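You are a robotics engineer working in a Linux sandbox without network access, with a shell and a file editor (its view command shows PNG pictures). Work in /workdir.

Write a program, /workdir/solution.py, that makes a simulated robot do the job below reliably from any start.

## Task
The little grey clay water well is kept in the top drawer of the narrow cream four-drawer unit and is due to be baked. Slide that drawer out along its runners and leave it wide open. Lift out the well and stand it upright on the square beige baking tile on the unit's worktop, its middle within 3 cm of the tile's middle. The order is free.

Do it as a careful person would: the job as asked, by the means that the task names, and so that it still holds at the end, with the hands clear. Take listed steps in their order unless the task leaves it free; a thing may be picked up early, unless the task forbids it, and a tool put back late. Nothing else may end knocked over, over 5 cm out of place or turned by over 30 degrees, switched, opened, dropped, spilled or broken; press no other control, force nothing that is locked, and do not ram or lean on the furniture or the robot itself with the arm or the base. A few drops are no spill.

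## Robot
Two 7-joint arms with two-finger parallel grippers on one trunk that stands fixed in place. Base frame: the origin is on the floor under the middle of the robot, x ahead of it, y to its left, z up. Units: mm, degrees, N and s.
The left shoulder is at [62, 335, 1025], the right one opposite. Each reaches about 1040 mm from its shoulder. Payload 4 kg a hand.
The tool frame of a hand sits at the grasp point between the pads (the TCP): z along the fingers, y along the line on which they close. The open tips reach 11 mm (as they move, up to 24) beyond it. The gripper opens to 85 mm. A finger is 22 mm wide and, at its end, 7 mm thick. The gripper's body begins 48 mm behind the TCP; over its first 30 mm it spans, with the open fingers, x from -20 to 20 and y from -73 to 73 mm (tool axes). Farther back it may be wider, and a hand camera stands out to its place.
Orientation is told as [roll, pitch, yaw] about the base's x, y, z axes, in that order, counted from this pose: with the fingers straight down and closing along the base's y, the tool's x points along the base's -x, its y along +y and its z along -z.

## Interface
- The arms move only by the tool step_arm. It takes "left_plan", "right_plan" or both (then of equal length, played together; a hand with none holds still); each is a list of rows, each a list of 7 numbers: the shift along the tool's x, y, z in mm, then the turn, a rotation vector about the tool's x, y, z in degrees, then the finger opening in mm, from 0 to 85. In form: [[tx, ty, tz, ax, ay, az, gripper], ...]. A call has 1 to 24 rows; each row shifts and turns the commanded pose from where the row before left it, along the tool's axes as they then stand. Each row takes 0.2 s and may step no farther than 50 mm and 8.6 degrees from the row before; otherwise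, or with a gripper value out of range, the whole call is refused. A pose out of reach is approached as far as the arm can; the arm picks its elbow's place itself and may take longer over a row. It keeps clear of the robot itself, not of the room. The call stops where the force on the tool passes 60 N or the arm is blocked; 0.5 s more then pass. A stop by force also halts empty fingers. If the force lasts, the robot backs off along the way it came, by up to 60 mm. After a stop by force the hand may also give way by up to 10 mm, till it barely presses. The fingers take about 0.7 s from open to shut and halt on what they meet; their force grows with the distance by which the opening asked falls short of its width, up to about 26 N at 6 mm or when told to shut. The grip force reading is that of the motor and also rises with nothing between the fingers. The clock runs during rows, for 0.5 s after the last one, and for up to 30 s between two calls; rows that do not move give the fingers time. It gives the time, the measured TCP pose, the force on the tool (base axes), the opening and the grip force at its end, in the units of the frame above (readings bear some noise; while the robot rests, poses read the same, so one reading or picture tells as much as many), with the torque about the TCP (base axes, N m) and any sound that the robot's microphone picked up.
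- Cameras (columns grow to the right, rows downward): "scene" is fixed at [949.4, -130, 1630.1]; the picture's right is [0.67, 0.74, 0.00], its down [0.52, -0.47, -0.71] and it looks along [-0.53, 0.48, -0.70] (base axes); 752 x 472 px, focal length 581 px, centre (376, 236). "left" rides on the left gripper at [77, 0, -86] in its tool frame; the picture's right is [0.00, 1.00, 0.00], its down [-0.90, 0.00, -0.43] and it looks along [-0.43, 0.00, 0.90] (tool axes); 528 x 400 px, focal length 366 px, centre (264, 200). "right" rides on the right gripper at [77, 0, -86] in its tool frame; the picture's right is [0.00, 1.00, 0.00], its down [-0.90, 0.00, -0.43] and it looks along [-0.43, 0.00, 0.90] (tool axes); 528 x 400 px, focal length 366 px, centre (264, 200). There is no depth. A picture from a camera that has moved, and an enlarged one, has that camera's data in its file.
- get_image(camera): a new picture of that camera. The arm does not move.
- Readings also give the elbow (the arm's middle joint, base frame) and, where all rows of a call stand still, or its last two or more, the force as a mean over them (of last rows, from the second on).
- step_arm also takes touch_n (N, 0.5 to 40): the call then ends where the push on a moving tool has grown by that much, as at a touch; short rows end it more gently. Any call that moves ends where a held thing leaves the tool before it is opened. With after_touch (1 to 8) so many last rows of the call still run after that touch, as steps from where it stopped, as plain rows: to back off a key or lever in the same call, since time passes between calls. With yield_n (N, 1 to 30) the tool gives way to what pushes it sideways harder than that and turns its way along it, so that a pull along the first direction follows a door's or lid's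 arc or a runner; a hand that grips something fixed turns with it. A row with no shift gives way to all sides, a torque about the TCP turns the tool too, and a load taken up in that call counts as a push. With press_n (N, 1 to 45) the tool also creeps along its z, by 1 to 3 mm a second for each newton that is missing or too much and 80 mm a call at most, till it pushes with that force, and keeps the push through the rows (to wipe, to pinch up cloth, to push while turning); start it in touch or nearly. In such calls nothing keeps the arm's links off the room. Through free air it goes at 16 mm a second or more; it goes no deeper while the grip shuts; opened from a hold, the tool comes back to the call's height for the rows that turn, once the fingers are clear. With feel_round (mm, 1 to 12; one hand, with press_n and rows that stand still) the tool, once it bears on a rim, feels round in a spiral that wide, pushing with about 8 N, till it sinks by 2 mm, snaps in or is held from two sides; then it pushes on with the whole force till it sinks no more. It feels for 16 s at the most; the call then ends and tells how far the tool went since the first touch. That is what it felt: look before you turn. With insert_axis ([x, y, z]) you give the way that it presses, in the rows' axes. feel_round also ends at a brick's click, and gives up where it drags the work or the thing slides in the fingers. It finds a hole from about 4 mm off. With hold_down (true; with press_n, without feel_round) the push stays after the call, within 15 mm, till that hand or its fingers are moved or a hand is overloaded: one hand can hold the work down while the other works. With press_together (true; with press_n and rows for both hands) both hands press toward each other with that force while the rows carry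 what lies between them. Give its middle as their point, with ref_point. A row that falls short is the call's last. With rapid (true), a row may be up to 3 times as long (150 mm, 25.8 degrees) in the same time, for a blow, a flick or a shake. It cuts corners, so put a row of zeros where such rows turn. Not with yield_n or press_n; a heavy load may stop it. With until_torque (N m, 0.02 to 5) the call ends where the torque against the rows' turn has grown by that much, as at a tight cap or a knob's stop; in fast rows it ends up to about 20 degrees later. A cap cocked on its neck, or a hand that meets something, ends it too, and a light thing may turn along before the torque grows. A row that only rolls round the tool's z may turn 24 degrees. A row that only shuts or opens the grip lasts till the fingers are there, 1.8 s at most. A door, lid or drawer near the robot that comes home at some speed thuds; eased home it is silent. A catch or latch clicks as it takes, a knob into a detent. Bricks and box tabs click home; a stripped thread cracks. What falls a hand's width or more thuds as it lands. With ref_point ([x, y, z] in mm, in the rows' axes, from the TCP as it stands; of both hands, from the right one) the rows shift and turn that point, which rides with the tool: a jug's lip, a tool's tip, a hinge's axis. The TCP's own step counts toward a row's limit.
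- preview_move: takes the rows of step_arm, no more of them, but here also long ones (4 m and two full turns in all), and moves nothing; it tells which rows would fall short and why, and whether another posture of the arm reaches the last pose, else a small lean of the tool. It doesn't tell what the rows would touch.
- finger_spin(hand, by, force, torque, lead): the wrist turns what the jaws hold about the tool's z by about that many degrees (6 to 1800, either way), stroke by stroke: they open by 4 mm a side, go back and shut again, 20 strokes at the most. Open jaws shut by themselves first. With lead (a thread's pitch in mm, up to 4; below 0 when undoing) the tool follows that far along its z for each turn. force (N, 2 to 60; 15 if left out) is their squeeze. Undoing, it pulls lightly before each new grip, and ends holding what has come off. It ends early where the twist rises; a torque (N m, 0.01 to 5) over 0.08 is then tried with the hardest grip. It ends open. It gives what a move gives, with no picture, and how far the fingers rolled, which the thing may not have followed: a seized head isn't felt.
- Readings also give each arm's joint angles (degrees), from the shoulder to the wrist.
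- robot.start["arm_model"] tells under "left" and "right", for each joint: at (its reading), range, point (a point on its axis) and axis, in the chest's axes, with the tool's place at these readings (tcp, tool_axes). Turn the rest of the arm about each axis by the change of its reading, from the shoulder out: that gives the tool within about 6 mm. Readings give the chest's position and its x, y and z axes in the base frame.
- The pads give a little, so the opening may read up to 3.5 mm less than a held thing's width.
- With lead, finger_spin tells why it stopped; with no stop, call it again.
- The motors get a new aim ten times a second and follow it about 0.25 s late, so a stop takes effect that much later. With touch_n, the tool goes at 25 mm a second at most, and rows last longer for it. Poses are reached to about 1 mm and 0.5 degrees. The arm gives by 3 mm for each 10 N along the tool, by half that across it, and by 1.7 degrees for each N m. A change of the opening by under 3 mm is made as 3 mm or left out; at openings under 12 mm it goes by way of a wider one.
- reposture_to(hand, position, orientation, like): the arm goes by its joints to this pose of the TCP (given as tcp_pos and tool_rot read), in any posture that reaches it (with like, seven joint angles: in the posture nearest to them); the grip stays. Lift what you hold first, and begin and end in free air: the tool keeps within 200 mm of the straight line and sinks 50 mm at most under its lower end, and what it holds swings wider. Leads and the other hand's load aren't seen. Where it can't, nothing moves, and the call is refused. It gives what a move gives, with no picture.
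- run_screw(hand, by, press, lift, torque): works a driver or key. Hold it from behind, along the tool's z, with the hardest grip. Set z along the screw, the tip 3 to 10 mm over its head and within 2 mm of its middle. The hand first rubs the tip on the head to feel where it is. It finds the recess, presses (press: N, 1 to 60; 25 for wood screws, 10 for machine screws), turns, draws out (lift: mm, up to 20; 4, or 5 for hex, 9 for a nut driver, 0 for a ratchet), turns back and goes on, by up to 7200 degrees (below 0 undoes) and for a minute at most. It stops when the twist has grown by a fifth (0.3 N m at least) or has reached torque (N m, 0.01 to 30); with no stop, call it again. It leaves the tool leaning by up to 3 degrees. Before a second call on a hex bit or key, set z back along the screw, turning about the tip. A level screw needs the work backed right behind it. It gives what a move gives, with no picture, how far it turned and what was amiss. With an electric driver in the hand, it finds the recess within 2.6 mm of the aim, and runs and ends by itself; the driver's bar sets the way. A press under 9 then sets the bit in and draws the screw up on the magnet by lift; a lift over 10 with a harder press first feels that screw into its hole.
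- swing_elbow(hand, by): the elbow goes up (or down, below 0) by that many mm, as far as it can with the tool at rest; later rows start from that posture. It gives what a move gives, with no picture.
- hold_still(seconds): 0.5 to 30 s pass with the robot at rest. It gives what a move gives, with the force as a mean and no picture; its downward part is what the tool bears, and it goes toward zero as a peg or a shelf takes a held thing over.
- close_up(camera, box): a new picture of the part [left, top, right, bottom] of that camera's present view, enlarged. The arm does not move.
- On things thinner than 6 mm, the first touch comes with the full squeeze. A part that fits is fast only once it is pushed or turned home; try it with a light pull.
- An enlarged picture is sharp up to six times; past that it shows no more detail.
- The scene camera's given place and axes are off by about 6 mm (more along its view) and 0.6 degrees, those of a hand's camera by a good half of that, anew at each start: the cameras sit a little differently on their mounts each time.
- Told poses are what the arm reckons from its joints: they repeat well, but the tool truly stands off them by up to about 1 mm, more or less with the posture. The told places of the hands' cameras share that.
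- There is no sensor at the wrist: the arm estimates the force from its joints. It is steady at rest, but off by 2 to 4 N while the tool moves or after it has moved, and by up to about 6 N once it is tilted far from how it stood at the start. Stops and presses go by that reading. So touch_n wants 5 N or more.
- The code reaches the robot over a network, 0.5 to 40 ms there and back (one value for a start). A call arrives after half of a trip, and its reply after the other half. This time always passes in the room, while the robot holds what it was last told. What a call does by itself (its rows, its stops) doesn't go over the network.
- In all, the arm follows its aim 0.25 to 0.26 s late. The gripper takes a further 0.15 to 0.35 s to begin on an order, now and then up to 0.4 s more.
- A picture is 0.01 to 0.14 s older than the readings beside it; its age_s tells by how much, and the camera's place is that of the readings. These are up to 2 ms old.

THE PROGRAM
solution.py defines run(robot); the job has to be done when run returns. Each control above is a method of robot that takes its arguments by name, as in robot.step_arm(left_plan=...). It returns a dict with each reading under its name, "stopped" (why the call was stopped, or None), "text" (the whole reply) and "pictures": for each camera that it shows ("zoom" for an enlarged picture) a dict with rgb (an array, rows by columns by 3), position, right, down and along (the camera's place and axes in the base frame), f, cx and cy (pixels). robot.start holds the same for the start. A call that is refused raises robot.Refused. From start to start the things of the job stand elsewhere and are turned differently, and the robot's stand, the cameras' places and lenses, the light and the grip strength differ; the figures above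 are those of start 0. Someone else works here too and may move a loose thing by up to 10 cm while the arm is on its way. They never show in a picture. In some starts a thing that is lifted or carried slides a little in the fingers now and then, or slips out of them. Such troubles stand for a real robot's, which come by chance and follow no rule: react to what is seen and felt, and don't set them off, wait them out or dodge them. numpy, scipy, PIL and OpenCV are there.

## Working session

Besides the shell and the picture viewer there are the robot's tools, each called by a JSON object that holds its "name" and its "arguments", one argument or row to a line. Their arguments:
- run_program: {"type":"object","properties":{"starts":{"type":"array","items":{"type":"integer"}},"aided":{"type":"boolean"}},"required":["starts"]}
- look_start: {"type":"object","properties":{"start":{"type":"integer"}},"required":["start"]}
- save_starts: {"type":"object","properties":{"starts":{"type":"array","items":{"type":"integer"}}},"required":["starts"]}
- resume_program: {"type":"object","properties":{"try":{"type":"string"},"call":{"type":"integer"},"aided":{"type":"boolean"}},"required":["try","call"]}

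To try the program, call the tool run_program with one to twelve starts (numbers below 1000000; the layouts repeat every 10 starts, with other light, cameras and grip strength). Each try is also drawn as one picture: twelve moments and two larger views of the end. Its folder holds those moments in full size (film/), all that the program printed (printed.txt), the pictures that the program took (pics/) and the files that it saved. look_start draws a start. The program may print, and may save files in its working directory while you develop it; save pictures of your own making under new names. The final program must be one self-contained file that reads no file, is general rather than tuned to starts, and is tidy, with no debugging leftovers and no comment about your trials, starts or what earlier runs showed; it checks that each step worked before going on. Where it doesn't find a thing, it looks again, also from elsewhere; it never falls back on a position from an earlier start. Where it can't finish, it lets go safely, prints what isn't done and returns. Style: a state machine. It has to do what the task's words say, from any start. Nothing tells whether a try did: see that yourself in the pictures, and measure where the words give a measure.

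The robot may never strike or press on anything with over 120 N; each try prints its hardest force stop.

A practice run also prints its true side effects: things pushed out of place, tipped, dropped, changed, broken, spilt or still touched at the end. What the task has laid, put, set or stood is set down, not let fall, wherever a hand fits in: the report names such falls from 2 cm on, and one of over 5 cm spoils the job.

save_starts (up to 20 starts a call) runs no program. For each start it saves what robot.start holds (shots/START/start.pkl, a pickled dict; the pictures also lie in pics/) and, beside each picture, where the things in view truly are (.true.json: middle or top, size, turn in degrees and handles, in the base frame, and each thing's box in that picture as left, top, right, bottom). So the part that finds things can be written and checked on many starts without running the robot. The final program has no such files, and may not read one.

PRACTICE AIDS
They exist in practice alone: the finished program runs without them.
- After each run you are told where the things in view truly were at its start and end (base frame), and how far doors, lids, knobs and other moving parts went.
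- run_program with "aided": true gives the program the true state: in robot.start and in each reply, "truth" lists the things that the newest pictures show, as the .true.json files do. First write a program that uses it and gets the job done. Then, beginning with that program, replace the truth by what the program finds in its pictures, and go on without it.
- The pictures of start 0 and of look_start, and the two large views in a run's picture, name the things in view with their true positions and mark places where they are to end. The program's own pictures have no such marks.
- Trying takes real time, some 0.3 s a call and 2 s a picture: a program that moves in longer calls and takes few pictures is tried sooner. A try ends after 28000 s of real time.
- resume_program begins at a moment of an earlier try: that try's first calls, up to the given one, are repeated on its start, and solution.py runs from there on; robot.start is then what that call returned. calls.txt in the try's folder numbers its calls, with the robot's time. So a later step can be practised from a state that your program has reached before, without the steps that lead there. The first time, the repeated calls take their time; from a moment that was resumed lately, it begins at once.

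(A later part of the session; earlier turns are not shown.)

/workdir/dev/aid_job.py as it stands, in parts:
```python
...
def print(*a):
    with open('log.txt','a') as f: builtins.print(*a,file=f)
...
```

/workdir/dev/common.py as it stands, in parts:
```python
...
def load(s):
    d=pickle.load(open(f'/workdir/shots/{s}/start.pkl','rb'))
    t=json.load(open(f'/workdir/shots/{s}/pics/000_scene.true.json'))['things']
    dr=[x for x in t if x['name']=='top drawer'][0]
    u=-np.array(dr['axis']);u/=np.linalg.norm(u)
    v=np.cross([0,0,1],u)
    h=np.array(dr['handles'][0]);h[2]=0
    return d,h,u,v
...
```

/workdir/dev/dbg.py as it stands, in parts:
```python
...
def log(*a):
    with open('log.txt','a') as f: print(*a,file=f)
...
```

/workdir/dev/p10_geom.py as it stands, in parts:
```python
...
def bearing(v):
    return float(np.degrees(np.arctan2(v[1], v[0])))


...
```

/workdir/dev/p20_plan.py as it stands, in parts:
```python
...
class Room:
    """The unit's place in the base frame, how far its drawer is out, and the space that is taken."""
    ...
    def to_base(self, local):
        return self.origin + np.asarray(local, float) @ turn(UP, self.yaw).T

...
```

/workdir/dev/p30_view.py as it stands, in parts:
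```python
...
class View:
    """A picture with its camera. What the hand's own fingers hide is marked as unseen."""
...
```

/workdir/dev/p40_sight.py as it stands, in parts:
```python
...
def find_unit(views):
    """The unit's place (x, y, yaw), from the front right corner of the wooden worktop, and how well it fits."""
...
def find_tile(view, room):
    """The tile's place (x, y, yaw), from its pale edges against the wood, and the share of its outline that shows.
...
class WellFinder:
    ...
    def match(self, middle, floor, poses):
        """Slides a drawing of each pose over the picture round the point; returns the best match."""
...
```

{"name": "run_program", "arguments": {
  "starts": [30,31,32,33,34,35,36,37,38,39,40,41]
}}

```text
start 30: the program ran to its end; ended at 96 s after 49 calls; force stops 0; side effects: none; picture: runs/010_start30/film.png
truly, at the start (base frame, mm): top drawer middle [714.0, 481.0, 748.0], slid to 0.0 (shut 0.0, open 445.0); baking tile top [760.0, 576.0, 876.0], turned -45.0 degrees; clay oven temperature dial middle [512.0, 538.0, 1062.0], turned to 0.0 degrees (shut 0.0, open 270.0); clay oven timer dial middle [512.0, 538.0, 964.0], turned to 0.0 degrees (shut 0.0, open 270.0); clay oven door middle [367.0, 704.0, 1013.0], turned to -0.0 degrees (shut 0.0, open 88.0); trivet middle [647.0, 414.0, 879.0], turned -45.0 degrees; sheeter crank middle [659.0, -61.0, 881.0], turned to 0.0 degrees (shut 0.0, open 360.0); baking tile middle [760.0, 576.0, 873.0], turned -42.0 degrees
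truly, at the end (base frame, mm): top drawer middle [424.0, 190.0, 748.0], slid to 410.9 (shut 0.0, open 445.0); clay water well middle [757.0, 573.0, 901.0], turned -108.0 degrees; baking tile top [760.0, 576.0, 876.0], turned -45.0 degrees; clay oven temperature dial middle [512.0, 538.0, 1062.0], turned to 0.0 degrees (shut 0.0, open 270.0); clay oven timer dial middle [512.0, 538.0, 964.0], turned to 0.0 degrees (shut 0.0, open 270.0); clay oven door middle [367.0, 704.0, 1013.0], turned to -0.0 degrees (shut 0.0, open 88.0); trivet middle [647.0, 414.0, 879.0], turned -45.0 degrees
truly, parts that move: top drawer slides from 0 (shut) to 445 (open) mm: 0 at the start, 0 to 410.9 on the way, 410.9 at the end; clay oven temperature dial turns from 0 (shut) to 270 (open) degrees: 0 at the start, 0 to 0 on the way, 0 at the end; clay oven timer dial turns from 0 (shut) to 270 (open) degrees: 0 at the start, 0 to 0 on the way, 0 at the end; clay oven door turns from 0 (shut) to 88 (open) degrees: -0 at the start, -0 to -0 on the way, -0 at the end; sheeter crank turns from 0 (shut) to 360 (open) degrees: 0 at the start, 0 to 0 on the way, 0 at the end; rear roller turns from 0 (shut) to 360 (open) degrees: 0 at the start, 0 to 0 on the way, 0 at the end; second drawer slides from 0 (shut) to 445 (open) mm: 0 at the start, 0 to 0 on the way, 0 at the end; third drawer slides from 0 (shut) to 445 (open) mm: 0 at the start, 0 to 0 on the way, 0 at the end
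The drawer is out by 409 mm.
The well stands 2 mm from the tile's middle.

start 31: the program ran to its end; ended at 146 s after 75 calls; force stops 0; side effects: none; picture: runs/010_start31/film.png
truly, at the start (base frame, mm): top drawer middle [785.0, 411.0, 748.0], slid to 0.0 (shut 0.0, open 445.0); baking tile top [831.0, 506.0, 876.0], turned -45.0 degrees; clay oven temperature dial middle [583.0, 468.0, 1062.0], turned to 0.0 degrees (shut 0.0, open 270.0); clay oven timer dial middle [583.0, 468.0, 964.0], turned to 0.0 degrees (shut 0.0, open 270.0); clay oven door middle [437.0, 634.0, 1013.0], turned to -0.0 degrees (shut 0.0, open 88.0); trivet middle [718.0, 343.0, 879.0], turned -45.0 degrees; sheeter crank middle [729.0, -132.0, 881.0], turned to 0.0 degrees (shut 0.0, open 360.0)
truly, at the end (base frame, mm): top drawer middle [471.0, 97.0, 748.0], slid to 443.7 (shut 0.0, open 445.0); clay water well middle [827.0, 502.0, 901.0], turned -130.0 degrees; baking tile top [831.0, 506.0, 876.0], turned -45.0 degrees; clay oven temperature dial middle [583.0, 468.0, 1062.0], turned to 0.0 degrees (shut 0.0, open 270.0); clay oven door middle [437.0, 634.0, 1013.0], turned to -0.0 degrees (shut 0.0, open 88.0); clay oven timer dial middle [583.0, 468.0, 964.0], turned to 0.0 degrees (shut 0.0, open 270.0)
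truly, parts that move: top drawer slides from 0 (shut) to 445 (open) mm: 0 at the start, 0 to 443.7 on the way, 443.7 at the end; clay oven temperature dial turns from 0 (shut) to 270 (open) degrees: 0 at the start, 0 to 0 on the way, 0 at the end; clay oven timer dial turns from 0 (shut) to 270 (open) degrees: 0 at the start, 0 to 0 on the way, 0 at the end; clay oven door turns from 0 (shut) to 88 (open) degrees: -0 at the start, -0 to -0 on the way, -0 at the end; sheeter crank turns from 0 (shut) to 360 (open) degrees: 0 at the start, 0 to 0 on the way, 0 at the end; second drawer slides from 0 (shut) to 445 (open) mm: 0 at the start, 0 to 0 on the way, 0 at the end; third drawer slides from 0 (shut) to 445 (open) mm: 0 at the start, 0 to 0 on the way, 0 at the end; dial turns from 0 (shut) to 355 (open) degrees: 0 at the start, 0 to 0 on the way, 0 at the end
The drawer is out by 445 mm.
The well stands 3 mm from the tile's middle.

start 32: the program ran to its end; ended at 149 s after 73 calls; force stops 0; side effects: none; picture: runs/010_start32/film.png
truly, at the start (base frame, mm): top drawer middle [895.0, -15.0, 748.0], slid to 0.0 (shut 0.0, open 445.0); baking tile top [995.0, 20.0, 876.0], turned -90.0 degrees; sheeter crank middle [472.0, -359.0, 881.0], turned to 0.0 degrees (shut 0.0, open 360.0); trivet middle [800.0, -15.0, 879.0], turned -90.0 degrees
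truly, at the end (base frame, mm): top drawer middle [455.0, -15.0, 748.0], slid to 440.2 (shut 0.0, open 445.0); clay water well middle [989.0, 21.0, 901.0], turned 20.0 degrees; baking tile top [995.0, 20.0, 876.0], turned -90.0 degrees; sheeter crank middle [472.0, -359.0, 881.0], turned to 0.0 degrees (shut 0.0, open 360.0); rear roller middle [507.0, -400.0, 865.0], turned to 0.0 degrees (shut 0.0, open 360.0); thickness dial middle [490.0, -476.0, 857.0], turned to 0.0 degrees (shut 0.0, open 90.0); clay oven door middle [807.0, 389.0, 1013.0], turned to -0.0 degrees (shut 0.0, open 88.0)
truly, parts that move: top drawer slides from 0 (shut) to 445 (open) mm: 0 at the start, 0 to 440.2 on the way, 440.2 at the end; sheeter crank turns from 0 (shut) to 360 (open) degrees: 0 at the start, 0 to 0 on the way, 0 at the end; clay oven temperature dial turns from 0 (shut) to 270 (open) degrees: 0 at the start, 0 to 0 on the way, 0 at the end; clay oven timer dial turns from 0 (shut) to 270 (open) degrees: 0 at the start, 0 to 0 on the way, 0 at the end; clay oven door turns from 0 (shut) to 88 (open) degrees: -0 at the start, -0 to -0 on the way, -0 at the end; second drawer slides from 0 (shut) to 445 (open) mm: 0 at the start, 0 to 0 on the way, 0 at the end; third drawer slides from 0 (shut) to 445 (open) mm: 0 at the start, 0 to 0 on the way, 0 at the end; dial turns from 0 (shut) to 355 (open) degrees: 0 at the start, 0 to 0 on the way, 0 at the end
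The drawer is out by 442 mm.
The well stands 7 mm from the tile's middle.

start 33: the program ran to its end; ended at 101 s after 52 calls; force stops 0; side effects: none; picture: runs/010_start33/film.png
truly, at the start (base frame, mm): top drawer middle [785.0, 552.0, 748.0], slid to 0.0 (shut 0.0, open 445.0); baking tile top [831.0, 647.0, 876.0], turned -45.0 degrees; clay oven temperature dial middle [582.0, 609.0, 1062.0], turned to 0.0 degrees (shut 0.0, open 270.0); clay oven timer dial middle [582.0, 609.0, 964.0], turned to 0.0 degrees (shut 0.0, open 270.0); clay oven door middle [437.0, 775.0, 1013.0], turned to -0.0 degrees (shut 0.0, open 88.0); trivet middle [718.0, 485.0, 879.0], turned -45.0 degrees; sheeter crank middle [729.0, 10.0, 881.0], turned to 0.0 degrees (shut 0.0, open 360.0)
truly, at the end (base frame, mm): top drawer middle [471.0, 238.0, 748.0], slid to 444.2 (shut 0.0, open 445.0); clay water well middle [832.0, 649.0, 901.0], turned 140.0 degrees; baking tile top [831.0, 647.0, 876.0], turned -45.0 degrees; clay oven temperature dial middle [582.0, 609.0, 1062.0], turned to 0.0 degrees (shut 0.0, open 270.0); clay oven timer dial middle [582.0, 609.0, 964.0], turned to 0.0 degrees (shut 0.0, open 270.0); clay oven door middle [437.0, 775.0, 1013.0], turned to -0.0 degrees (shut 0.0, open 88.0); trivet middle [718.0, 485.0, 879.0], turned -45.0 degrees
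truly, parts that move: top drawer slides from 0 (shut) to 445 (open) mm: 0 at the start, 0 to 444.2 on the way, 444.2 at the end; clay oven temperature dial turns from 0 (shut) to 270 (open) degrees: 0 at the start, 0 to 0 on the way, 0 at the end; clay oven timer dial turns from 0 (shut) to 270 (open) degrees: 0 at the start, 0 to 0 on the way, 0 at the end; clay oven door turns from 0 (shut) to 88 (open) degrees: -0 at the start, -0 to -0 on the way, -0 at the end; sheeter crank turns from 0 (shut) to 360 (open) degrees: 0 at the start, 0 to 0 on the way, 0 at the end; second drawer slides from 0 (shut) to 445 (open) mm: 0 at the start, 0 to 0 on the way, 0 at the end; third drawer slides from 0 (shut) to 445 (open) mm: 0 at the start, 0 to 0 on the way, 0 at the end; dial turns from 0 (shut) to 355 (open) degrees: 0 at the start, 0 to 0 on the way, 0 at the end
The drawer is out by 444 mm.
The well stands 2 mm from the tile's middle.

start 34: the program ran to its end; ended at 94 s after 50 calls; force stops 0; side effects: none; picture: runs/010_start34/film.png
truly, at the start (base frame, mm): top drawer middle [749.0, 375.0, 748.0], slid to 0.0 (shut 0.0, open 445.0); baking tile top [795.0, 471.0, 876.0], turned -45.0 degrees; clay oven temperature dial middle [547.0, 432.0, 1062.0], turned to 0.0 degrees (shut 0.0, open 270.0); clay oven timer dial middle [547.0, 432.0, 964.0], turned to 0.0 degrees (shut 0.0, open 270.0); clay oven door middle [402.0, 598.0, 1013.0], turned to -0.0 degrees (shut 0.0, open 88.0); trivet middle [682.0, 308.0, 879.0], turned -45.0 degrees; sheeter crank middle [694.0, -167.0, 881.0], turned to 0.0 degrees (shut 0.0, open 360.0)
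truly, at the end (base frame, mm): top drawer middle [435.0, 60.0, 748.0], slid to 445.0 (shut 0.0, open 445.0); clay water well middle [797.0, 469.0, 901.0], turned -32.0 degrees; baking tile top [795.0, 471.0, 876.0], turned -45.0 degrees; clay oven temperature dial middle [547.0, 432.0, 1062.0], turned to 0.0 degrees (shut 0.0, open 270.0); clay oven door middle [402.0, 598.0, 1013.0], turned to -0.0 degrees (shut 0.0, open 88.0); clay oven timer dial middle [547.0, 432.0, 964.0], turned to 0.0 degrees (shut 0.0, open 270.0); trivet middle [682.0, 308.0, 879.0], turned -45.0 degrees
truly, parts that move: top drawer slides from 0 (shut) to 445 (open) mm: 0 at the start, 0 to 445 on the way, 445 at the end; clay oven temperature dial turns from 0 (shut) to 270 (open) degrees: 0 at the start, 0 to 0 on the way, 0 at the end; clay oven timer dial turns from 0 (shut) to 270 (open) degrees: 0 at the start, 0 to 0 on the way, 0 at the end; clay oven door turns from 0 (shut) to 88 (open) degrees: -0 at the start, -0 to -0 on the way, -0 at the end; sheeter crank turns from 0 (shut) to 360 (open) degrees: 0 at the start, 0 to 0 on the way, 0 at the end; second drawer slides from 0 (shut) to 445 (open) mm: 0 at the start, 0 to 0 on the way, 0 at the end; third drawer slides from 0 (shut) to 445 (open) mm: 0 at the start, 0 to 0 on the way, 0 at the end; dial turns from 0 (shut) to 355 (open) degrees: 0 at the start, 0 to 0 on the way, 0 at the end
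The drawer is out by 445 mm.
The well stands 0 mm from the tile's middle.

start 35: the program ran to its end; ended at 101 s after 53 calls; force stops 0; side effects: none; picture: runs/010_start35/film.png
truly, at the start (base frame, mm): top drawer middle [895.0, 185.0, 748.0], slid to 0.0 (shut 0.0, open 445.0); baking tile top [995.0, 220.0, 876.0], turned -90.0 degrees; sheeter crank middle [472.0, -159.0, 881.0], turned to 0.0 degrees (shut 0.0, open 360.0); rear roller middle [507.0, -200.0, 865.0], turned to 0.0 degrees (shut 0.0, open 360.0); clay oven temperature dial middle [793.0, 368.0, 1062.0], turned to 0.0 degrees (shut 0.0, open 270.0); clay oven timer dial middle [793.0, 368.0, 964.0], turned to 0.0 degrees (shut 0.0, open 270.0)
truly, at the end (base frame, mm): top drawer middle [452.0, 185.0, 748.0], slid to 443.6 (shut 0.0, open 445.0); clay water well middle [997.0, 219.0, 901.0], turned -2.0 degrees; baking tile top [995.0, 220.0, 876.0], turned -90.0 degrees; thickness dial middle [490.0, -276.0, 857.0], turned to 0.0 degrees (shut 0.0, open 90.0); clay oven temperature dial middle [793.0, 368.0, 1062.0], turned to 0.0 degrees (shut 0.0, open 270.0); sheeter crank middle [472.0, -159.0, 881.0], turned to 0.0 degrees (shut 0.0, open 360.0); sanding block middle [515.0, -390.0, 771.0], turned -78.0 degrees
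truly, parts that move: top drawer slides from 0 (shut) to 445 (open) mm: 0 at the start, 0 to 443.6 on the way, 443.6 at the end; sheeter crank turns from 0 (shut) to 360 (open) degrees: 0 at the start, 0 to 0 on the way, 0 at the end; rear roller turns from 0 (shut) to 360 (open) degrees: 0 at the start, 0 to 0 on the way, 0 at the end; clay oven temperature dial turns from 0 (shut) to 270 (open) degrees: 0 at the start, 0 to 0 on the way, 0 at the end; clay oven timer dial turns from 0 (shut) to 270 (open) degrees: 0 at the start, 0 to 0 on the way, 0 at the end; second drawer slides from 0 (shut) to 445 (open) mm: 0 at the start, 0 to 0 on the way, 0 at the end; third drawer slides from 0 (shut) to 445 (open) mm: 0 at the start, 0 to 0 on the way, 0 at the end; clay oven door turns from 0 (shut) to 88 (open) degrees: -0 at the start, -0 to -0 on the way, -0 at the end
The drawer is out by 444 mm.
The well stands 1 mm from the tile's middle.

start 36: the program ran to its end; ended at 106 s after 53 calls; force stops 0; side effects: none; picture: runs/010_start36/film.png
truly, at the start (base frame, mm): top drawer middle [845.0, 135.0, 748.0], slid to 0.0 (shut 0.0, open 445.0); baking tile top [945.0, 170.0, 876.0], turned -90.0 degrees; sheeter crank middle [422.0, -209.0, 881.0], turned to 0.0 degrees (shut 0.0, open 360.0); rear roller middle [457.0, -250.0, 865.0], turned to 0.0 degrees (shut 0.0, open 360.0); clay oven temperature dial middle [743.0, 318.0, 1062.0], turned to 0.0 degrees (shut 0.0, open 270.0); clay oven timer dial middle [743.0, 318.0, 964.0], turned to 0.0 degrees (shut 0.0, open 270.0); clay oven door middle [757.0, 539.0, 1013.0], turned to -0.0 degrees (shut 0.0, open 88.0); trivet middle [750.0, 135.0, 879.0], turned -90.0 degrees
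truly, at the end (base frame, mm): top drawer middle [425.0, 135.0, 748.0], slid to 420.2 (shut 0.0, open 445.0); clay water well middle [948.0, 170.0, 901.0], turned -72.0 degrees; baking tile top [945.0, 170.0, 876.0], turned -90.0 degrees; thickness dial middle [440.0, -326.0, 857.0], turned to 0.0 degrees (shut 0.0, open 90.0); rear roller middle [457.0, -250.0, 865.0], turned to 0.0 degrees (shut 0.0, open 360.0); sheeter crank middle [422.0, -209.0, 881.0], turned to 0.0 degrees (shut 0.0, open 360.0); clay oven door middle [757.0, 539.0, 1013.0], turned to -0.0 degrees (shut 0.0, open 88.0); sanding block middle [465.0, -440.0, 771.0], turned -78.0 degrees
truly, parts that move: top drawer slides from 0 (shut) to 445 (open) mm: 0 at the start, 0 to 420.2 on the way, 420.2 at the end; sheeter crank turns from 0 (shut) to 360 (open) degrees: 0 at the start, 0 to 0 on the way, 0 at the end; rear roller turns from 0 (shut) to 360 (open) degrees: 0 at the start, 0 to 0 on the way, 0 at the end; clay oven temperature dial turns from 0 (shut) to 270 (open) degrees: 0 at the start, 0 to 0 on the way, 0 at the end; clay oven timer dial turns from 0 (shut) to 270 (open) degrees: 0 at the start, 0 to 0 on the way, 0 at the end; clay oven door turns from 0 (shut) to 88 (open) degrees: -0 at the start, -0 to -0 on the way, -0 at the end; kitchen scale tare button slides from 0 (shut) to 2 (open) mm: -0 at the start, -0 to -0 on the way, -0 at the end; second drawer slides from 0 (shut) to 445 (open) mm: 0 at the start, 0 to 0 on the way, 0 at the end
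The drawer is out by 419 mm.
The well stands 2 mm from the tile's middle.

start 37: the program ran to its end; ended at 132 s after 68 calls; force stops 0; side effects: none; picture: runs/010_start37/film.png
truly, at the start (base frame, mm): top drawer middle [945.0, 135.0, 748.0], slid to 0.0 (shut 0.0, open 445.0); baking tile top [1045.0, 170.0, 876.0], turned -90.0 degrees; sheeter crank middle [522.0, -209.0, 881.0], turned to 0.0 degrees (shut 0.0, open 360.0); rear roller middle [557.0, -250.0, 865.0], turned to 0.0 degrees (shut 0.0, open 360.0)
truly, at the end (base frame, mm): top drawer middle [501.0, 135.0, 748.0], slid to 444.4 (shut 0.0, open 445.0); clay water well middle [1048.0, 169.0, 901.0], turned -5.0 degrees; baking tile top [1045.0, 170.0, 876.0], turned -90.0 degrees
truly, parts that move: top drawer slides from 0 (shut) to 445 (open) mm: 0 at the start, 0 to 444.4 on the way, 444.4 at the end; sheeter crank turns from 0 (shut) to 360 (open) degrees: 0 at the start, 0 to 0 on the way, 0 at the end; rear roller turns from 0 (shut) to 360 (open) degrees: 0 at the start, 0 to 0 on the way, 0 at the end; clay oven timer dial turns from 0 (shut) to 270 (open) degrees: 0 at the start, 0 to 0 on the way, 0 at the end; clay oven temperature dial turns from 0 (shut) to 270 (open) degrees: 0 at the start, 0 to 0 on the way, 0 at the end; second drawer slides from 0 (shut) to 445 (open) mm: 0 at the start, 0 to 0 on the way, 0 at the end; third drawer slides from 0 (shut) to 445 (open) mm: 0 at the start, 0 to 0 on the way, 0 at the end; clay oven door turns from 0 (shut) to 88 (open) degrees: -0 at the start, -0 to -0 on the way, -0 at the end
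The drawer is out by 444 mm.
The well stands 1 mm from the tile's middle.

start 38: the program ran to its end; ended at 105 s after 51 calls; force stops 0; side effects: none; picture: runs/010_start38/film.png
truly, at the start (base frame, mm): top drawer middle [895.0, -115.0, 748.0], slid to 0.0 (shut 0.0, open 445.0); baking tile top [995.0, -80.0, 876.0], turned -90.0 degrees; sheeter crank middle [472.0, -459.0, 881.0], turned to 0.0 degrees (shut 0.0, open 360.0); clay oven temperature dial middle [793.0, 68.0, 1062.0], turned to 0.0 degrees (shut 0.0, open 270.0); rear roller middle [507.0, -500.0, 865.0], turned to 0.0 degrees (shut 0.0, open 360.0); clay oven timer dial middle [793.0, 68.0, 964.0], turned to 0.0 degrees (shut 0.0, open 270.0); clay oven door middle [807.0, 289.0, 1013.0], turned to -0.0 degrees (shut 0.0, open 88.0)
truly, at the end (base frame, mm): top drawer middle [450.0, -115.0, 748.0], slid to 445.0 (shut 0.0, open 445.0); clay water well middle [999.0, -78.0, 901.0], turned 12.0 degrees; baking tile top [995.0, -80.0, 876.0], turned -90.0 degrees; sheeter crank middle [472.0, -459.0, 881.0], turned to 0.0 degrees (shut 0.0, open 360.0); rear roller middle [507.0, -500.0, 865.0], turned to 0.0 degrees (shut 0.0, open 360.0); thickness dial middle [490.0, -576.0, 857.0], turned to 0.0 degrees (shut 0.0, open 90.0)
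truly, parts that move: top drawer slides from 0 (shut) to 445 (open) mm: 0 at the start, 0 to 445 on the way, 445 at the end; sheeter crank turns from 0 (shut) to 360 (open) degrees: 0 at the start, 0 to 0 on the way, 0 at the end; clay oven temperature dial turns from 0 (shut) to 270 (open) degrees: 0 at the start, 0 to 0 on the way, 0 at the end; rear roller turns from 0 (shut) to 360 (open) degrees: 0 at the start, 0 to 0 on the way, 0 at the end; clay oven timer dial turns from 0 (shut) to 270 (open) degrees: 0 at the start, 0 to 0 on the way, 0 at the end; clay oven door turns from 0 (shut) to 88 (open) degrees: -0 at the start, -0 to -0 on the way, -0 at the end; second drawer slides from 0 (shut) to 445 (open) mm: 0 at the start, 0 to 0 on the way, 0 at the end; third drawer slides from 0 (shut) to 445 (open) mm: 0 at the start, 0 to 0 on the way, 0 at the end
The drawer is out by 444 mm.
The well stands 3 mm from the tile's middle.

start 39: the program ran to its end; ended at 90 s after 48 calls; force stops 0; side effects: none; picture: runs/010_start39/film.png
truly, at the start (base frame, mm): top drawer middle [785.0, 481.0, 748.0], slid to 0.0 (shut 0.0, open 445.0); baking tile top [831.0, 576.0, 876.0], turned -45.0 degrees; clay oven temperature dial middle [583.0, 538.0, 1062.0], turned to 0.0 degrees (shut 0.0, open 270.0); clay oven door middle [437.0, 704.0, 1013.0], turned to -0.0 degrees (shut 0.0, open 88.0); clay oven timer dial middle [583.0, 538.0, 964.0], turned to 0.0 degrees (shut 0.0, open 270.0); sheeter crank middle [729.0, -61.0, 881.0], turned to 0.0 degrees (shut 0.0, open 360.0); trivet middle [718.0, 414.0, 879.0], turned -45.0 degrees
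truly, at the end (base frame, mm): top drawer middle [470.0, 166.0, 748.0], slid to 445.0 (shut 0.0, open 445.0); clay water well middle [832.0, 575.0, 901.0], turned 60.0 degrees; baking tile top [831.0, 576.0, 876.0], turned -45.0 degrees; clay oven temperature dial middle [583.0, 538.0, 1062.0], turned to 0.0 degrees (shut 0.0, open 270.0); clay oven timer dial middle [583.0, 538.0, 964.0], turned to 0.0 degrees (shut 0.0, open 270.0); clay oven door middle [437.0, 704.0, 1013.0], turned to -0.0 degrees (shut 0.0, open 88.0); trivet middle [718.0, 414.0, 879.0], turned -45.0 degrees
truly, parts that move: top drawer slides from 0 (shut) to 445 (open) mm: 0 at the start, 0 to 445 on the way, 445 at the end; clay oven temperature dial turns from 0 (shut) to 270 (open) degrees: 0 at the start, 0 to 0 on the way, 0 at the end; clay oven door turns from 0 (shut) to 88 (open) degrees: -0 at the start, -0 to -0 on the way, -0 at the end; clay oven timer dial turns from 0 (shut) to 270 (open) degrees: 0 at the start, 0 to 0 on the way, 0 at the end; sheeter crank turns from 0 (shut) to 360 (open) degrees: 0 at the start, 0 to 0 on the way, 0 at the end; second drawer slides from 0 (shut) to 445 (open) mm: 0 at the start, 0 to 0 on the way, 0 at the end; third drawer slides from 0 (shut) to 445 (open) mm: 0 at the start, 0 to 0 on the way, 0 at the end; dial turns from 0 (shut) to 355 (open) degrees: 0 at the start, 0 to 0 on the way, 0 at the end
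The drawer is out by 444 mm.
The well stands 2 mm from the tile's middle.

start 40: the program ran to its end; ended at 96 s after 49 calls; force stops 0; side effects: none; picture: runs/010_start40/film.png
truly, at the start (base frame, mm): top drawer middle [714.0, 481.0, 748.0], slid to 0.0 (shut 0.0, open 445.0); baking tile top [760.0, 576.0, 876.0], turned -45.0 degrees; clay oven temperature dial middle [512.0, 538.0, 1062.0], turned to 0.0 degrees (shut 0.0, open 270.0); clay oven timer dial middle [512.0, 538.0, 964.0], turned to 0.0 degrees (shut 0.0, open 270.0); clay oven door middle [367.0, 704.0, 1013.0], turned to -0.0 degrees (shut 0.0, open 88.0); trivet middle [647.0, 414.0, 879.0], turned -45.0 degrees; sheeter crank middle [659.0, -61.0, 881.0], turned to 0.0 degrees (shut 0.0, open 360.0)
truly, at the end (base frame, mm): top drawer middle [423.0, 189.0, 748.0], slid to 412.3 (shut 0.0, open 445.0); clay water well middle [760.0, 569.0, 901.0], turned -98.0 degrees; baking tile top [760.0, 576.0, 876.0], turned -45.0 degrees; clay oven temperature dial middle [512.0, 538.0, 1062.0], turned to 0.0 degrees (shut 0.0, open 270.0); clay oven timer dial middle [512.0, 538.0, 964.0], turned to 0.0 degrees (shut 0.0, open 270.0); clay oven door middle [367.0, 704.0, 1013.0], turned to -0.0 degrees (shut 0.0, open 88.0); trivet middle [647.0, 414.0, 879.0], turned -45.0 degrees
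truly, parts that move: top drawer slides from 0 (shut) to 445 (open) mm: 0 at the start, 0 to 412.3 on the way, 412.3 at the end; clay oven temperature dial turns from 0 (shut) to 270 (open) degrees: 0 at the start, 0 to 0 on the way, 0 at the end; clay oven timer dial turns from 0 (shut) to 270 (open) degrees: 0 at the start, 0 to 0 on the way, 0 at the end; clay oven door turns from 0 (shut) to 88 (open) degrees: -0 at the start, -0 to -0 on the way, -0 at the end; sheeter crank turns from 0 (shut) to 360 (open) degrees: 0 at the start, 0 to 0 on the way, 0 at the end; rear roller turns from 0 (shut) to 360 (open) degrees: 0 at the start, 0 to 0 on the way, 0 at the end; second drawer slides from 0 (shut) to 445 (open) mm: 0 at the start, 0 to 0 on the way, 0 at the end; third drawer slides from 0 (shut) to 445 (open) mm: 0 at the start, 0 to 0 on the way, 0 at the end
The drawer is out by 412 mm.
The well stands 6 mm from the tile's middle.

start 41: the program ran to its end; ended at 146 s after 71 calls; force stops 0; side effects: none; picture: runs/010_start41/film.png
truly, at the start (base frame, mm): top drawer middle [785.0, 410.0, 748.0], slid to 0.0 (shut 0.0, open 445.0); baking tile top [831.0, 506.0, 876.0], turned -45.0 degrees; clay oven temperature dial middle [583.0, 467.0, 1062.0], turned to 0.0 degrees (shut 0.0, open 270.0); clay oven timer dial middle [583.0, 467.0, 964.0], turned to 0.0 degrees (shut 0.0, open 270.0); clay oven door middle [437.0, 633.0, 1013.0], turned to -0.0 degrees (shut 0.0, open 88.0); sheeter crank middle [729.0, -132.0, 881.0], turned to 0.0 degrees (shut 0.0, open 360.0); trivet middle [718.0, 343.0, 879.0], turned -45.0 degrees; rear roller middle [783.0, -136.0, 865.0], turned to 0.0 degrees (shut 0.0, open 360.0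)
truly, at the end (base frame, mm): top drawer middle [471.0, 97.0, 748.0], slid to 443.5 (shut 0.0, open 445.0); clay water well middle [825.0, 501.0, 901.0], turned -112.0 degrees; baking tile top [831.0, 506.0, 876.0], turned -45.0 degrees; clay oven temperature dial middle [583.0, 467.0, 1062.0], turned to 0.0 degrees (shut 0.0, open 270.0); clay oven door middle [437.0, 633.0, 1013.0], turned to -0.0 degrees (shut 0.0, open 88.0); clay oven timer dial middle [583.0, 467.0, 964.0], turned to 0.0 degrees (shut 0.0, open 270.0)
truly, parts that move: top drawer slides from 0 (shut) to 445 (open) mm: 0 at the start, 0 to 443.5 on the way, 443.5 at the end; clay oven temperature dial turns from 0 (shut) to 270 (open) degrees: 0 at the start, 0 to 0 on the way, 0 at the end; clay oven timer dial turns from 0 (shut) to 270 (open) degrees: 0 at the start, 0 to 0 on the way, 0 at the end; clay oven door turns from 0 (shut) to 88 (open) degrees: -0 at the start, -0 to -0 on the way, -0 at the end; sheeter crank turns from 0 (shut) to 360 (open) degrees: 0 at the start, 0 to 0 on the way, 0 at the end; rear roller turns from 0 (shut) to 360 (open) degrees: 0 at the start, 0 to 0 on the way, 0 at the end; second drawer slides from 0 (shut) to 445 (open) mm: 0 at the start, 0 to 0 on the way, 0 at the end; third drawer slides from 0 (shut) to 445 (open) mm: 0 at the start, 0 to 0 on the way, 0 at the end
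The drawer is out by 443 mm.
The well stands 6 mm from the tile's middle.
```

```bash
cd /workdir/dev; cat > ev.py <<'E'
import sys,re,glob,numpy as np
for d in sorted(sum([glob.glob(f'../runs/{a}_start*') for a in sys.argv[1:]],[]),key=lambda s:(s.split('_')[0],int(re.findall(r'start(\d+)',s)[0]))):
    try: L=open(d+'/log.txt').read().splitlines()
    except FileNotFoundError: continue
    out=[];last=None;hold=False;ws=[]
    for l in L:
        m=re.match(r'fit score (\S+) fit (\S+) base \[(.*?)\] unit \[(.*?)\] upright (\w+) yaw (\S+)',l)
        if m and float(m[2])>.3:
            u=np.array(m[4].split(),float)
            if last is None or np.linalg.norm(u-last)>5: out.append('W(%d,%d,%d,%s%s)'%(*u,m[6],'' if m[5]=='True' else ' LYING'))
            last=u
        m=re.match(r'(transfer|redirect) (\w)\w+ tilt (\S+) op (\S+) az (\S+) .* gm (\S+) to \[(.*?)\] .* m (\S+)',l)
        if m: out.append(f"{m[1][0]}:{m[2]} t{m[3]} o{m[4][:2]} az{m[5]} gm{m[6]} m{m[8]} {'TILE' if '876' in m[7] else 'spot'}") if m[1][0]=='t' else out.append('r' if '876' in m[7] else 'r-spot')
        if re.match('(transfer|redirect) None',l): out.append(l[0]+':None')
        if 'SETBACK' in l or 'REFUSED' in l: out.append('!!'+l[:110])
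        if l.startswith('grasp ==> CARRY'): hold=True;ws=[]
        m=re.match(r'\s+step .* w (\S+) q',l)
        if m and hold:
            w=float(m[1])
            if w>44: hold=False; out.append('w%.1f-%.1f'%(min(ws),max(ws)) if ws else 'w?')
            else: ws.append(w)
    print(d.split('/')[-1],' | '.join(out))
E
python ev.py 008 009 010
```

```text
008_start20 W(-279,39,728,49) | t:l t38 o60 az160 gm11.4 m10.3 TILE | w32.7-32.7 | W(338,36,876,73) | W(342,44,876,73)
008_start21 W(-326,-79,728,47) | t:None | t:l t60 o45 az-120 gm0.2 m0.2 TILE | t:r t55 o45 az-110 gm6.7 m6.7 spot | w32.0-32.0 | W(57,120,870,135) | t:l t26 o60 az80 gm14.0 m11.3 TILE | w32.9-32.9 | W(330,30,876,49) | W(312,34,876,53)
008_start22 W(-54,73,728,126) | t:l t55 o45 az40 gm3.5 m3.1 TILE | t:l t1 o60 az110 gm-2.0 m-2.0 spot | w33.3-33.3 | W(333,30,876,79)
009_start23 W(-335,-42,728,-2) | t:l t44 o45 az-145 gm14.0 m14.0 TILE | r | w32.8-32.8 | W(337,35,876,141) | W(332,47,876,143)
009_start24 W(-59,-77,728,62) | t:l t38 o45 az-75 gm10.1 m10.1 TILE | r | w32.9-33.1 | W(335,35,876,156)
009_start25 W(-278,-32,728,92) | t:l t50 o45 az-160 gm14.0 m12.3 TILE | r | w31.6-31.9 | W(335,38,876,71) | W(348,60,876,73)
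009_start26 W(6,-37,728,96) | t:r t60 o60 az-10 gm10.6 m7.7 TILE | r:None | r-spot | w31.6-31.6 | W(58,121,870,105) | t:l t38 o60 az90 gm14.0 m7.6 TILE | r | w32.8-32.8 | W(338,37,876,13)
009_start27 W(-45,-33,728,122) | t:l t64 o60 az-30 gm9.0 m5.7 TILE | t:l t32 o60 az-60 gm14.0 m14.0 spot | w31.7-31.9 | W(57,121,870,161) | t:l t64 o60 az-20 gm14.0 m5.7 TILE | r | w31.7-31.7 | W(328,37,876,171) | W(341,51,876,165)
009_start28 W(12,71,728,32) | t:r t50 o45 az40 gm4.9 m4.9 TILE | t:r t50 o45 az40 gm4.9 m4.9 spot | r | w31.6-31.6 | W(340,36,876,15) | W(342,45,876,13)
009_start29 W(-184,-31,728,148) | t:l t26 o60 az-90 gm14.0 m12.0 TILE | r | w32.3-32.7 | W(334,32,876,53) | W(323,34,876,52)
010_start30 W(-277,39,728,49) | t:l t38 o60 az160 gm11.4 m10.4 TILE | r | w32.8-32.8 | W(337,36,876,71) | W(332,40,876,73)
010_start31 W(-330,-79,728,47) | t:None | t:l t60 o45 az-120 gm0.5 m0.5 TILE | t:r t55 o45 az-110 gm5.4 m5.4 spot | w31.6-31.6 | W(56,120,870,144) | t:l t26 o60 az80 gm14.0 m11.2 TILE | r | w32.5-33.3 | W(331,36,876,49) | W(328,43,876,53)
010_start32 W(-53,73,728,126) | t:r t50 o45 az45 gm4.4 m4.0 TILE | t:l t1 o60 az110 gm-2.3 m-2.3 spot | r:None | r-spot | w32.5-32.9 | W(57,124,870,81) | t:r t60 o60 az80 gm6.8 m6.8 TILE | W(40,97,870,79) | t:r t60 o60 az80 gm4.7 m4.7 TILE | w31.5-31.5 | W(324,36,876,19)
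010_start33 W(-334,-42,728,-2) | t:l t44 o45 az-145 gm14.0 m14.0 TILE | r | w32.9-32.9 | W(337,35,876,139) | W(339,18,876,141)
010_start34 W(-60,-77,728,64) | t:l t38 o45 az-75 gm9.2 m9.2 TILE | r | w33.2-33.2 | W(336,30,876,150) | W(338,51,876,146)
010_start35 W(-278,-32,728,94) | t:l t44 o60 az-90 gm7.5 m7.1 TILE | r | w32.0-32.4 | W(334,29,876,-2) | W(324,16,876,-2)
010_start36 W(5,-36,728,96) | t:l t50 o45 az-10 gm12.4 m8.9 TILE | r | w32.0-32.0 | W(338,36,876,109)
010_start37 W(-40,-34,728,124) | t:l t60 o60 az-30 gm14.0 m6.0 TILE | t:l t38 o60 az-60 gm14.0 m14.0 spot | w31.6-31.6 | W(57,121,870,-6) | t:l t60 o60 az-10 gm14.0 m6.1 TILE | r | w32.1-32.1 | W(337,34,876,-6) | W(348,43,876,-4)
010_start38 W(11,71,728,32) | t:r t50 o45 az40 gm4.5 m4.5 TILE | t:r t50 o45 az40 gm4.5 m4.5 spot | r | w32.0-32.0 | W(341,35,876,13) | W(344,45,876,13)
010_start39 W(-185,-31,728,148) | t:l t26 o60 az-100 gm14.0 m14.0 TILE | r | w33.1-33.1 | W(337,31,876,58) | W(329,28,876,58)
010_start40 W(-282,39,728,47) | t:l t26 o60 az150 gm14.0 m14.0 TILE | w31.8-31.8 | W(332,31,876,81)
010_start41 W(-326,-78,728,47) | t:None | t:None | t:r t55 o45 az-110 gm7.1 m7.1 spot | w31.6-31.6 | W(57,121,870,152) | t:l t26 o60 az80 gm14.0 m11.6 TILE | w32.8-32.8 | W(329,36,876,70) | W(324,43,876,69)
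```

```bash
cd /workdir/dev; cat lib.py; cat c4.py; ls ../shots; ls ../runs/010_start32/pics | head -8; cat ../runs/010_start32/pics/000_scene.json
```

```text
import os,glob,pickle,json,time,sys
os.environ['OMP_NUM_THREADS']='1';os.environ['OPENBLAS_NUM_THREADS']='1'
from common import load,mont
from PIL import Image
for f in ('p00_head.py','p10_geom.py','p20_plan.py','p30_view.py','p40_sight.py'):
    if os.path.exists('/workdir/dev/'+f): exec(open('/workdir/dev/'+f).read())
np.set_printoptions(precision=1,suppress=True,linewidth=200)
def start_pose(st,h):
    return np.array(st[h+'_tcp_pos']),Rotation.from_euler('xyz',st[h+'_tool_rot'],degrees=True).as_matrix()@FINGERS_DOWN
def pk(f): return pickle.load(open(f,'rb'))
def files(tag,runs='00[5-9]'): return sorted(glob.glob(f'/workdir/runs/{runs}_start*/v*_{tag}.pkl'))
def true_room(f):
    t=pk(os.path.dirname(f)+'/v01_start.pkl')[1]; dr=[x for x in t if x['name']=='top drawer'][0]
    room=Room(dr['handles'][0],round(bearing(-np.array(dr['axis']))/15)*15)
    now=[x for x in pk(f)[1] if x['name']=='top drawer']
    room.pulled=now[0]['now'] if now else 443
    return room
import re,functools
@functools.lru_cache(None)
def mounts(s):
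    st=load(s)[0]
    return {h:find_mount_error(View(st['pictures'][h]),*start_pose(st,h))[0] for h in HANDS}
def which_hand(f):
    d=os.path.dirname(f); n=int(os.path.basename(f)[1:3]); k=n
    while pk(glob.glob(f'{d}/v{k:02d}_*')[0])[3].startswith('z'): k-=1
    c=pk(glob.glob(f'{d}/v{k:02d}_*')[0])[0]
    for j in sorted(glob.glob(d+'/pics/*_left.json')+glob.glob(d+'/pics/*_right.json')):
        if np.allclose(json.load(open(j))['position'],c['position'],atol=.2): return j.split('_')[-1][:-5]
    raise KeyError(f)
def vw(f,cal=True):
    c,t,hp,tag=pk(f); s=int(re.search(r'start(\d+)',f).group(1))
    if hp is None: return View(c)
    return View(c,hp[0],hp[1],mounts(s)[which_hand(f)] if cal else np.zeros(3))
def true_well(f):
    x=[x for x in pk(f)[1] if x['name']=='clay water well']
    if not x: return None
    x=x[0]; A=turn(UP,x['yaw']); z=x['foot_top_z'][0]
    return Well(np.array([*x['centre'][:2],z])-1.5*A[:,0],A,z)
from lib import *
def err(r,p,room,pulled=0): return np.array([*(room.to_unit([p[0],p[1],0])[:2]+[pulled,0]),(p[2]-room.yaw+180)%360-180])
def stat(n,E): E=np.array(E); print(n,len(E),'mean',E.mean(0),'std',E.std(0),'max',np.abs(E).max(0),'min score %.2f'%(E[:,-1].min()/10))
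A=[];B=[];C=[];D=[]
for s in range(20):
    st,h,u,v=load(s); room=Room(h,round(bearing(u)/15)*15); V=View(st['pictures']['scene'])
    p,sc=find_unit([V]); r=Room(p,p[2])
    vs=[View(st['pictures'][k],start_pose(st,k),85,mounts(s)[k]) for k in HANDS]
    p2,sc2=find_unit([V]+vs)
    tl,ts=find_tile(V,r); tv,tvs=find_trivet(V,r)
    A.append([*err(r,p,room),sc*10]);B.append([*err(r,p2,room),sc2*10]);C.append([*(err(r,tl,r)-[335,35,0]),ts*10]);D.append([*r.to_unit(tv)[:2],tvs*10])
stat('unit',A);stat('unit all',B);stat('tile',C);stat('trivet',D)
rng=np.random.default_rng(0)
for tag,fn,sp in(('handle',find_handle,25),('handle2',find_handle,8),('drawer',find_drawer,7)):
    E=[]
    for f in files(tag):
        if 'left_handle' in f: continue
        room=true_room(f); r=Room(room.origin+rng.uniform(-sp,sp,3),room.yaw+rng.uniform(-sp,sp)/10); r.pulled=room.pulled
        p,sc=fn(vw(f),r); E.append([*err(r,p,room,room.pulled),sc*10])
    stat(tag,E)
for tag in('over','after','lifted','end','over_s'):
    print(tag)
    for f in files(tag):
        room=true_room(f); room.tile=np.array([*room.to_base([338,31,0])[:2],room.yaw]); p,sc=find_tile(vw(f),room)
        if sc>.15: print('  ',f[18:29],err(room,p,room)-[335,35,0],'%.2f'%sc,end='')
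    print()
0
1
10
11
12
13
14
15
16
17
18
19
2
3
4
5
6
7
8
9
000_left.json
000_left.png
000_right.json
000_right.png
000_scene.json
000_scene.png
009_left.json
009_left.png
{"position": [184.1, -648.3, 1545.9], "right": [0.8078, -0.5894, 0.0], "down": [-0.3634, -0.498, -0.7874], "along": [0.4641, 0.636, -0.6165], "f": 648.4, "cx": 376.0, "cy": 236.0, "age_s": 0.078}
```

```bash
cd /workdir/dev; cat common.py; cat > c7.py <<'E'
from lib import *
def pic(p):
    c=json.load(open(p+'.json')); c['rgb']=np.array(Image.open(p+'.png').convert('RGB')); return c
items=[(s,load(s)[0]['pictures']['scene']) for s in range(20)]+[(int(d.split('start')[-1]),pic(d+'/pics/000_scene')) for d in sorted(glob.glob('../runs/00[89]_*')+glob.glob('../runs/010_*'))]
R=[]
for s,c in items:
    st,h,u,v=load(s%10); room=Room(h,round(bearing(u)/15)*15); V=View(c)
    p,sc=find_unit([V]); r=Room(p,p[2]); tl,ts=find_tile(V,room); T=room.to_base([335,35,0])[:2]
    e=[np.linalg.norm(tl[:2]-T)]+[np.linalg.norm(tl[:2]+(room.to_base(a)-r.to_base(a))[:2]-T) for a in ((0,0,0),(150,0,0),(335,0,0),(150,-150,0))]
    R.append(e+[sc*10,ts*10])
R=np.array(R); print(R.mean(0),R.max(0),R.min(0)); print(np.sort(R[:,0])); print(np.sort(R[:,2])); print(np.sort(R[:,3]))
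E
python c7.py
```

```text
import json,pickle,numpy as np,cv2
from PIL import Image
def load(s):
    d=pickle.load(open(f'/workdir/shots/{s}/start.pkl','rb'))
    t=json.load(open(f'/workdir/shots/{s}/pics/000_scene.true.json'))['things']
    dr=[x for x in t if x['name']=='top drawer'][0]
    u=-np.array(dr['axis']);u/=np.linalg.norm(u)
    v=np.cross([0,0,1],u)
    h=np.array(dr['handles'][0]);h[2]=0
    return d,h,u,v
def proj(c,P):
    d=np.asarray(P,float)-np.array(c['position'])
    z=d@np.array(c['along'])
    return np.stack([c['cx']+c['f']*(d@np.array(c['right']))/z,c['cy']+c['f']*(d@np.array(c['down']))/z],-1)
def rect(c,o,a,b,ra,rb,s=1.0):
    A,B=np.meshgrid(np.arange(ra[0],ra[1],s),np.arange(rb[0],rb[1],s))
    P=o+A[...,None]*a+B[...,None]*b
    q=proj(c,P).astype(np.float32)-0.5
    return cv2.remap(np.ascontiguousarray(c['rgb']),q[...,0],q[...,1],cv2.INTER_LINEAR)
def grid(im,ra,rb,s,step=50):
    im=im.copy()
    for x in range(int(np.ceil(ra[0]/step))*step,ra[1],step):
        X=int((x-ra[0])/s);cv2.line(im,(X,0),(X,8),(0,255,0),1);cv2.putText(im,str(x),(X-10,20),0,0.35,(0,255,0))
        for y in range(int(np.ceil(rb[0]/step))*step,rb[1],step):
            cv2.circle(im,(X,int((y-rb[0])/s)),1,(0,255,0),-1)
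    for y in range(int(np.ceil(rb[0]/step))*step,rb[1],step):
        Y=int((y-rb[0])/s);cv2.line(im,(0,Y),(8,Y),(0,255,0),1);cv2.putText(im,str(y),(10,Y+4),0,0.35,(0,255,0))
    return im
def mont(ims,n,path):
    h=max(i.shape[0] for i in ims);w=max(i.shape[1] for i in ims)
    M=np.zeros((h*((len(ims)+n-1)//n),w*n,3),np.uint8)
    for i,im in enumerate(ims):
        if im.ndim==2: im=np.dstack([im]*3)
        M[(i//n)*h:(i//n)*h+im.shape[0],(i%n)*w:(i%n)*w+im.shape[1]]=im
    Image.fromarray(M).save(path)
def ray(c,x,y):
    d=np.array(c['along'])+(x-c['cx'])/c['f']*np.array(c['right'])+(y-c['cy'])/c['f']*np.array(c['down']); return np.array(c['position']),d/np.linalg.norm(d)
def onz(c,x,y,z):
    o,d=ray(c,x,y); return o+d*(z-o[2])/d[2]
def onp(c,x,y,ax,val):
    o,d=ray(c,x,y); return o+d*(val-o[ax])/d[ax]
def P(f): return pickle.load(open(f,'rb'))[0]
np.set_printoptions(precision=1,suppress=True)
[12.   6.3  5.8  5.5  6.2 10.2  8.5] [49.8 12.8 13.3 14.  14.7 11.6  9.6] [1.8 1.2 1.7 2.1 1.6 6.4 7.1]
[ 1.8  2.4  4.   4.1  4.6  5.   5.2  5.5  5.9  6.2  6.2  6.2  6.3  7.4  7.5  8.2  8.6  8.8  9.4 10.2 10.7 10.7 10.8 11.7 11.9 12.5 12.6 12.7 12.9 14.  14.9 16.8 17.1 17.4 17.9 18.8 20.5 20.5 20.7
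 20.7 24.2 49.8]
[ 1.7  1.7  2.2  2.8  2.9  3.1  3.3  3.3  3.7  3.8  4.   4.1  4.4  4.6  4.6  4.7  4.7  4.8  4.8  5.   5.1  5.1  5.2  5.6  6.   6.3  6.7  6.9  6.9  7.   7.2  7.3  7.4  7.6  7.8  8.3  8.5  8.6  9.1
 11.2 13.  13.3]
[ 2.1  2.2  2.2  2.7  2.9  3.1  3.2  3.3  3.4  3.6  3.6  3.9  4.   4.1  4.1  4.2  4.3  4.3  4.3  4.3  4.4  4.6  5.2  5.3  5.5  5.6  5.7  6.1  6.4  6.5  6.6  6.6  6.9  7.   7.2  7.3  8.3  8.4  9.1
 11.2 13.3 14. ]
```

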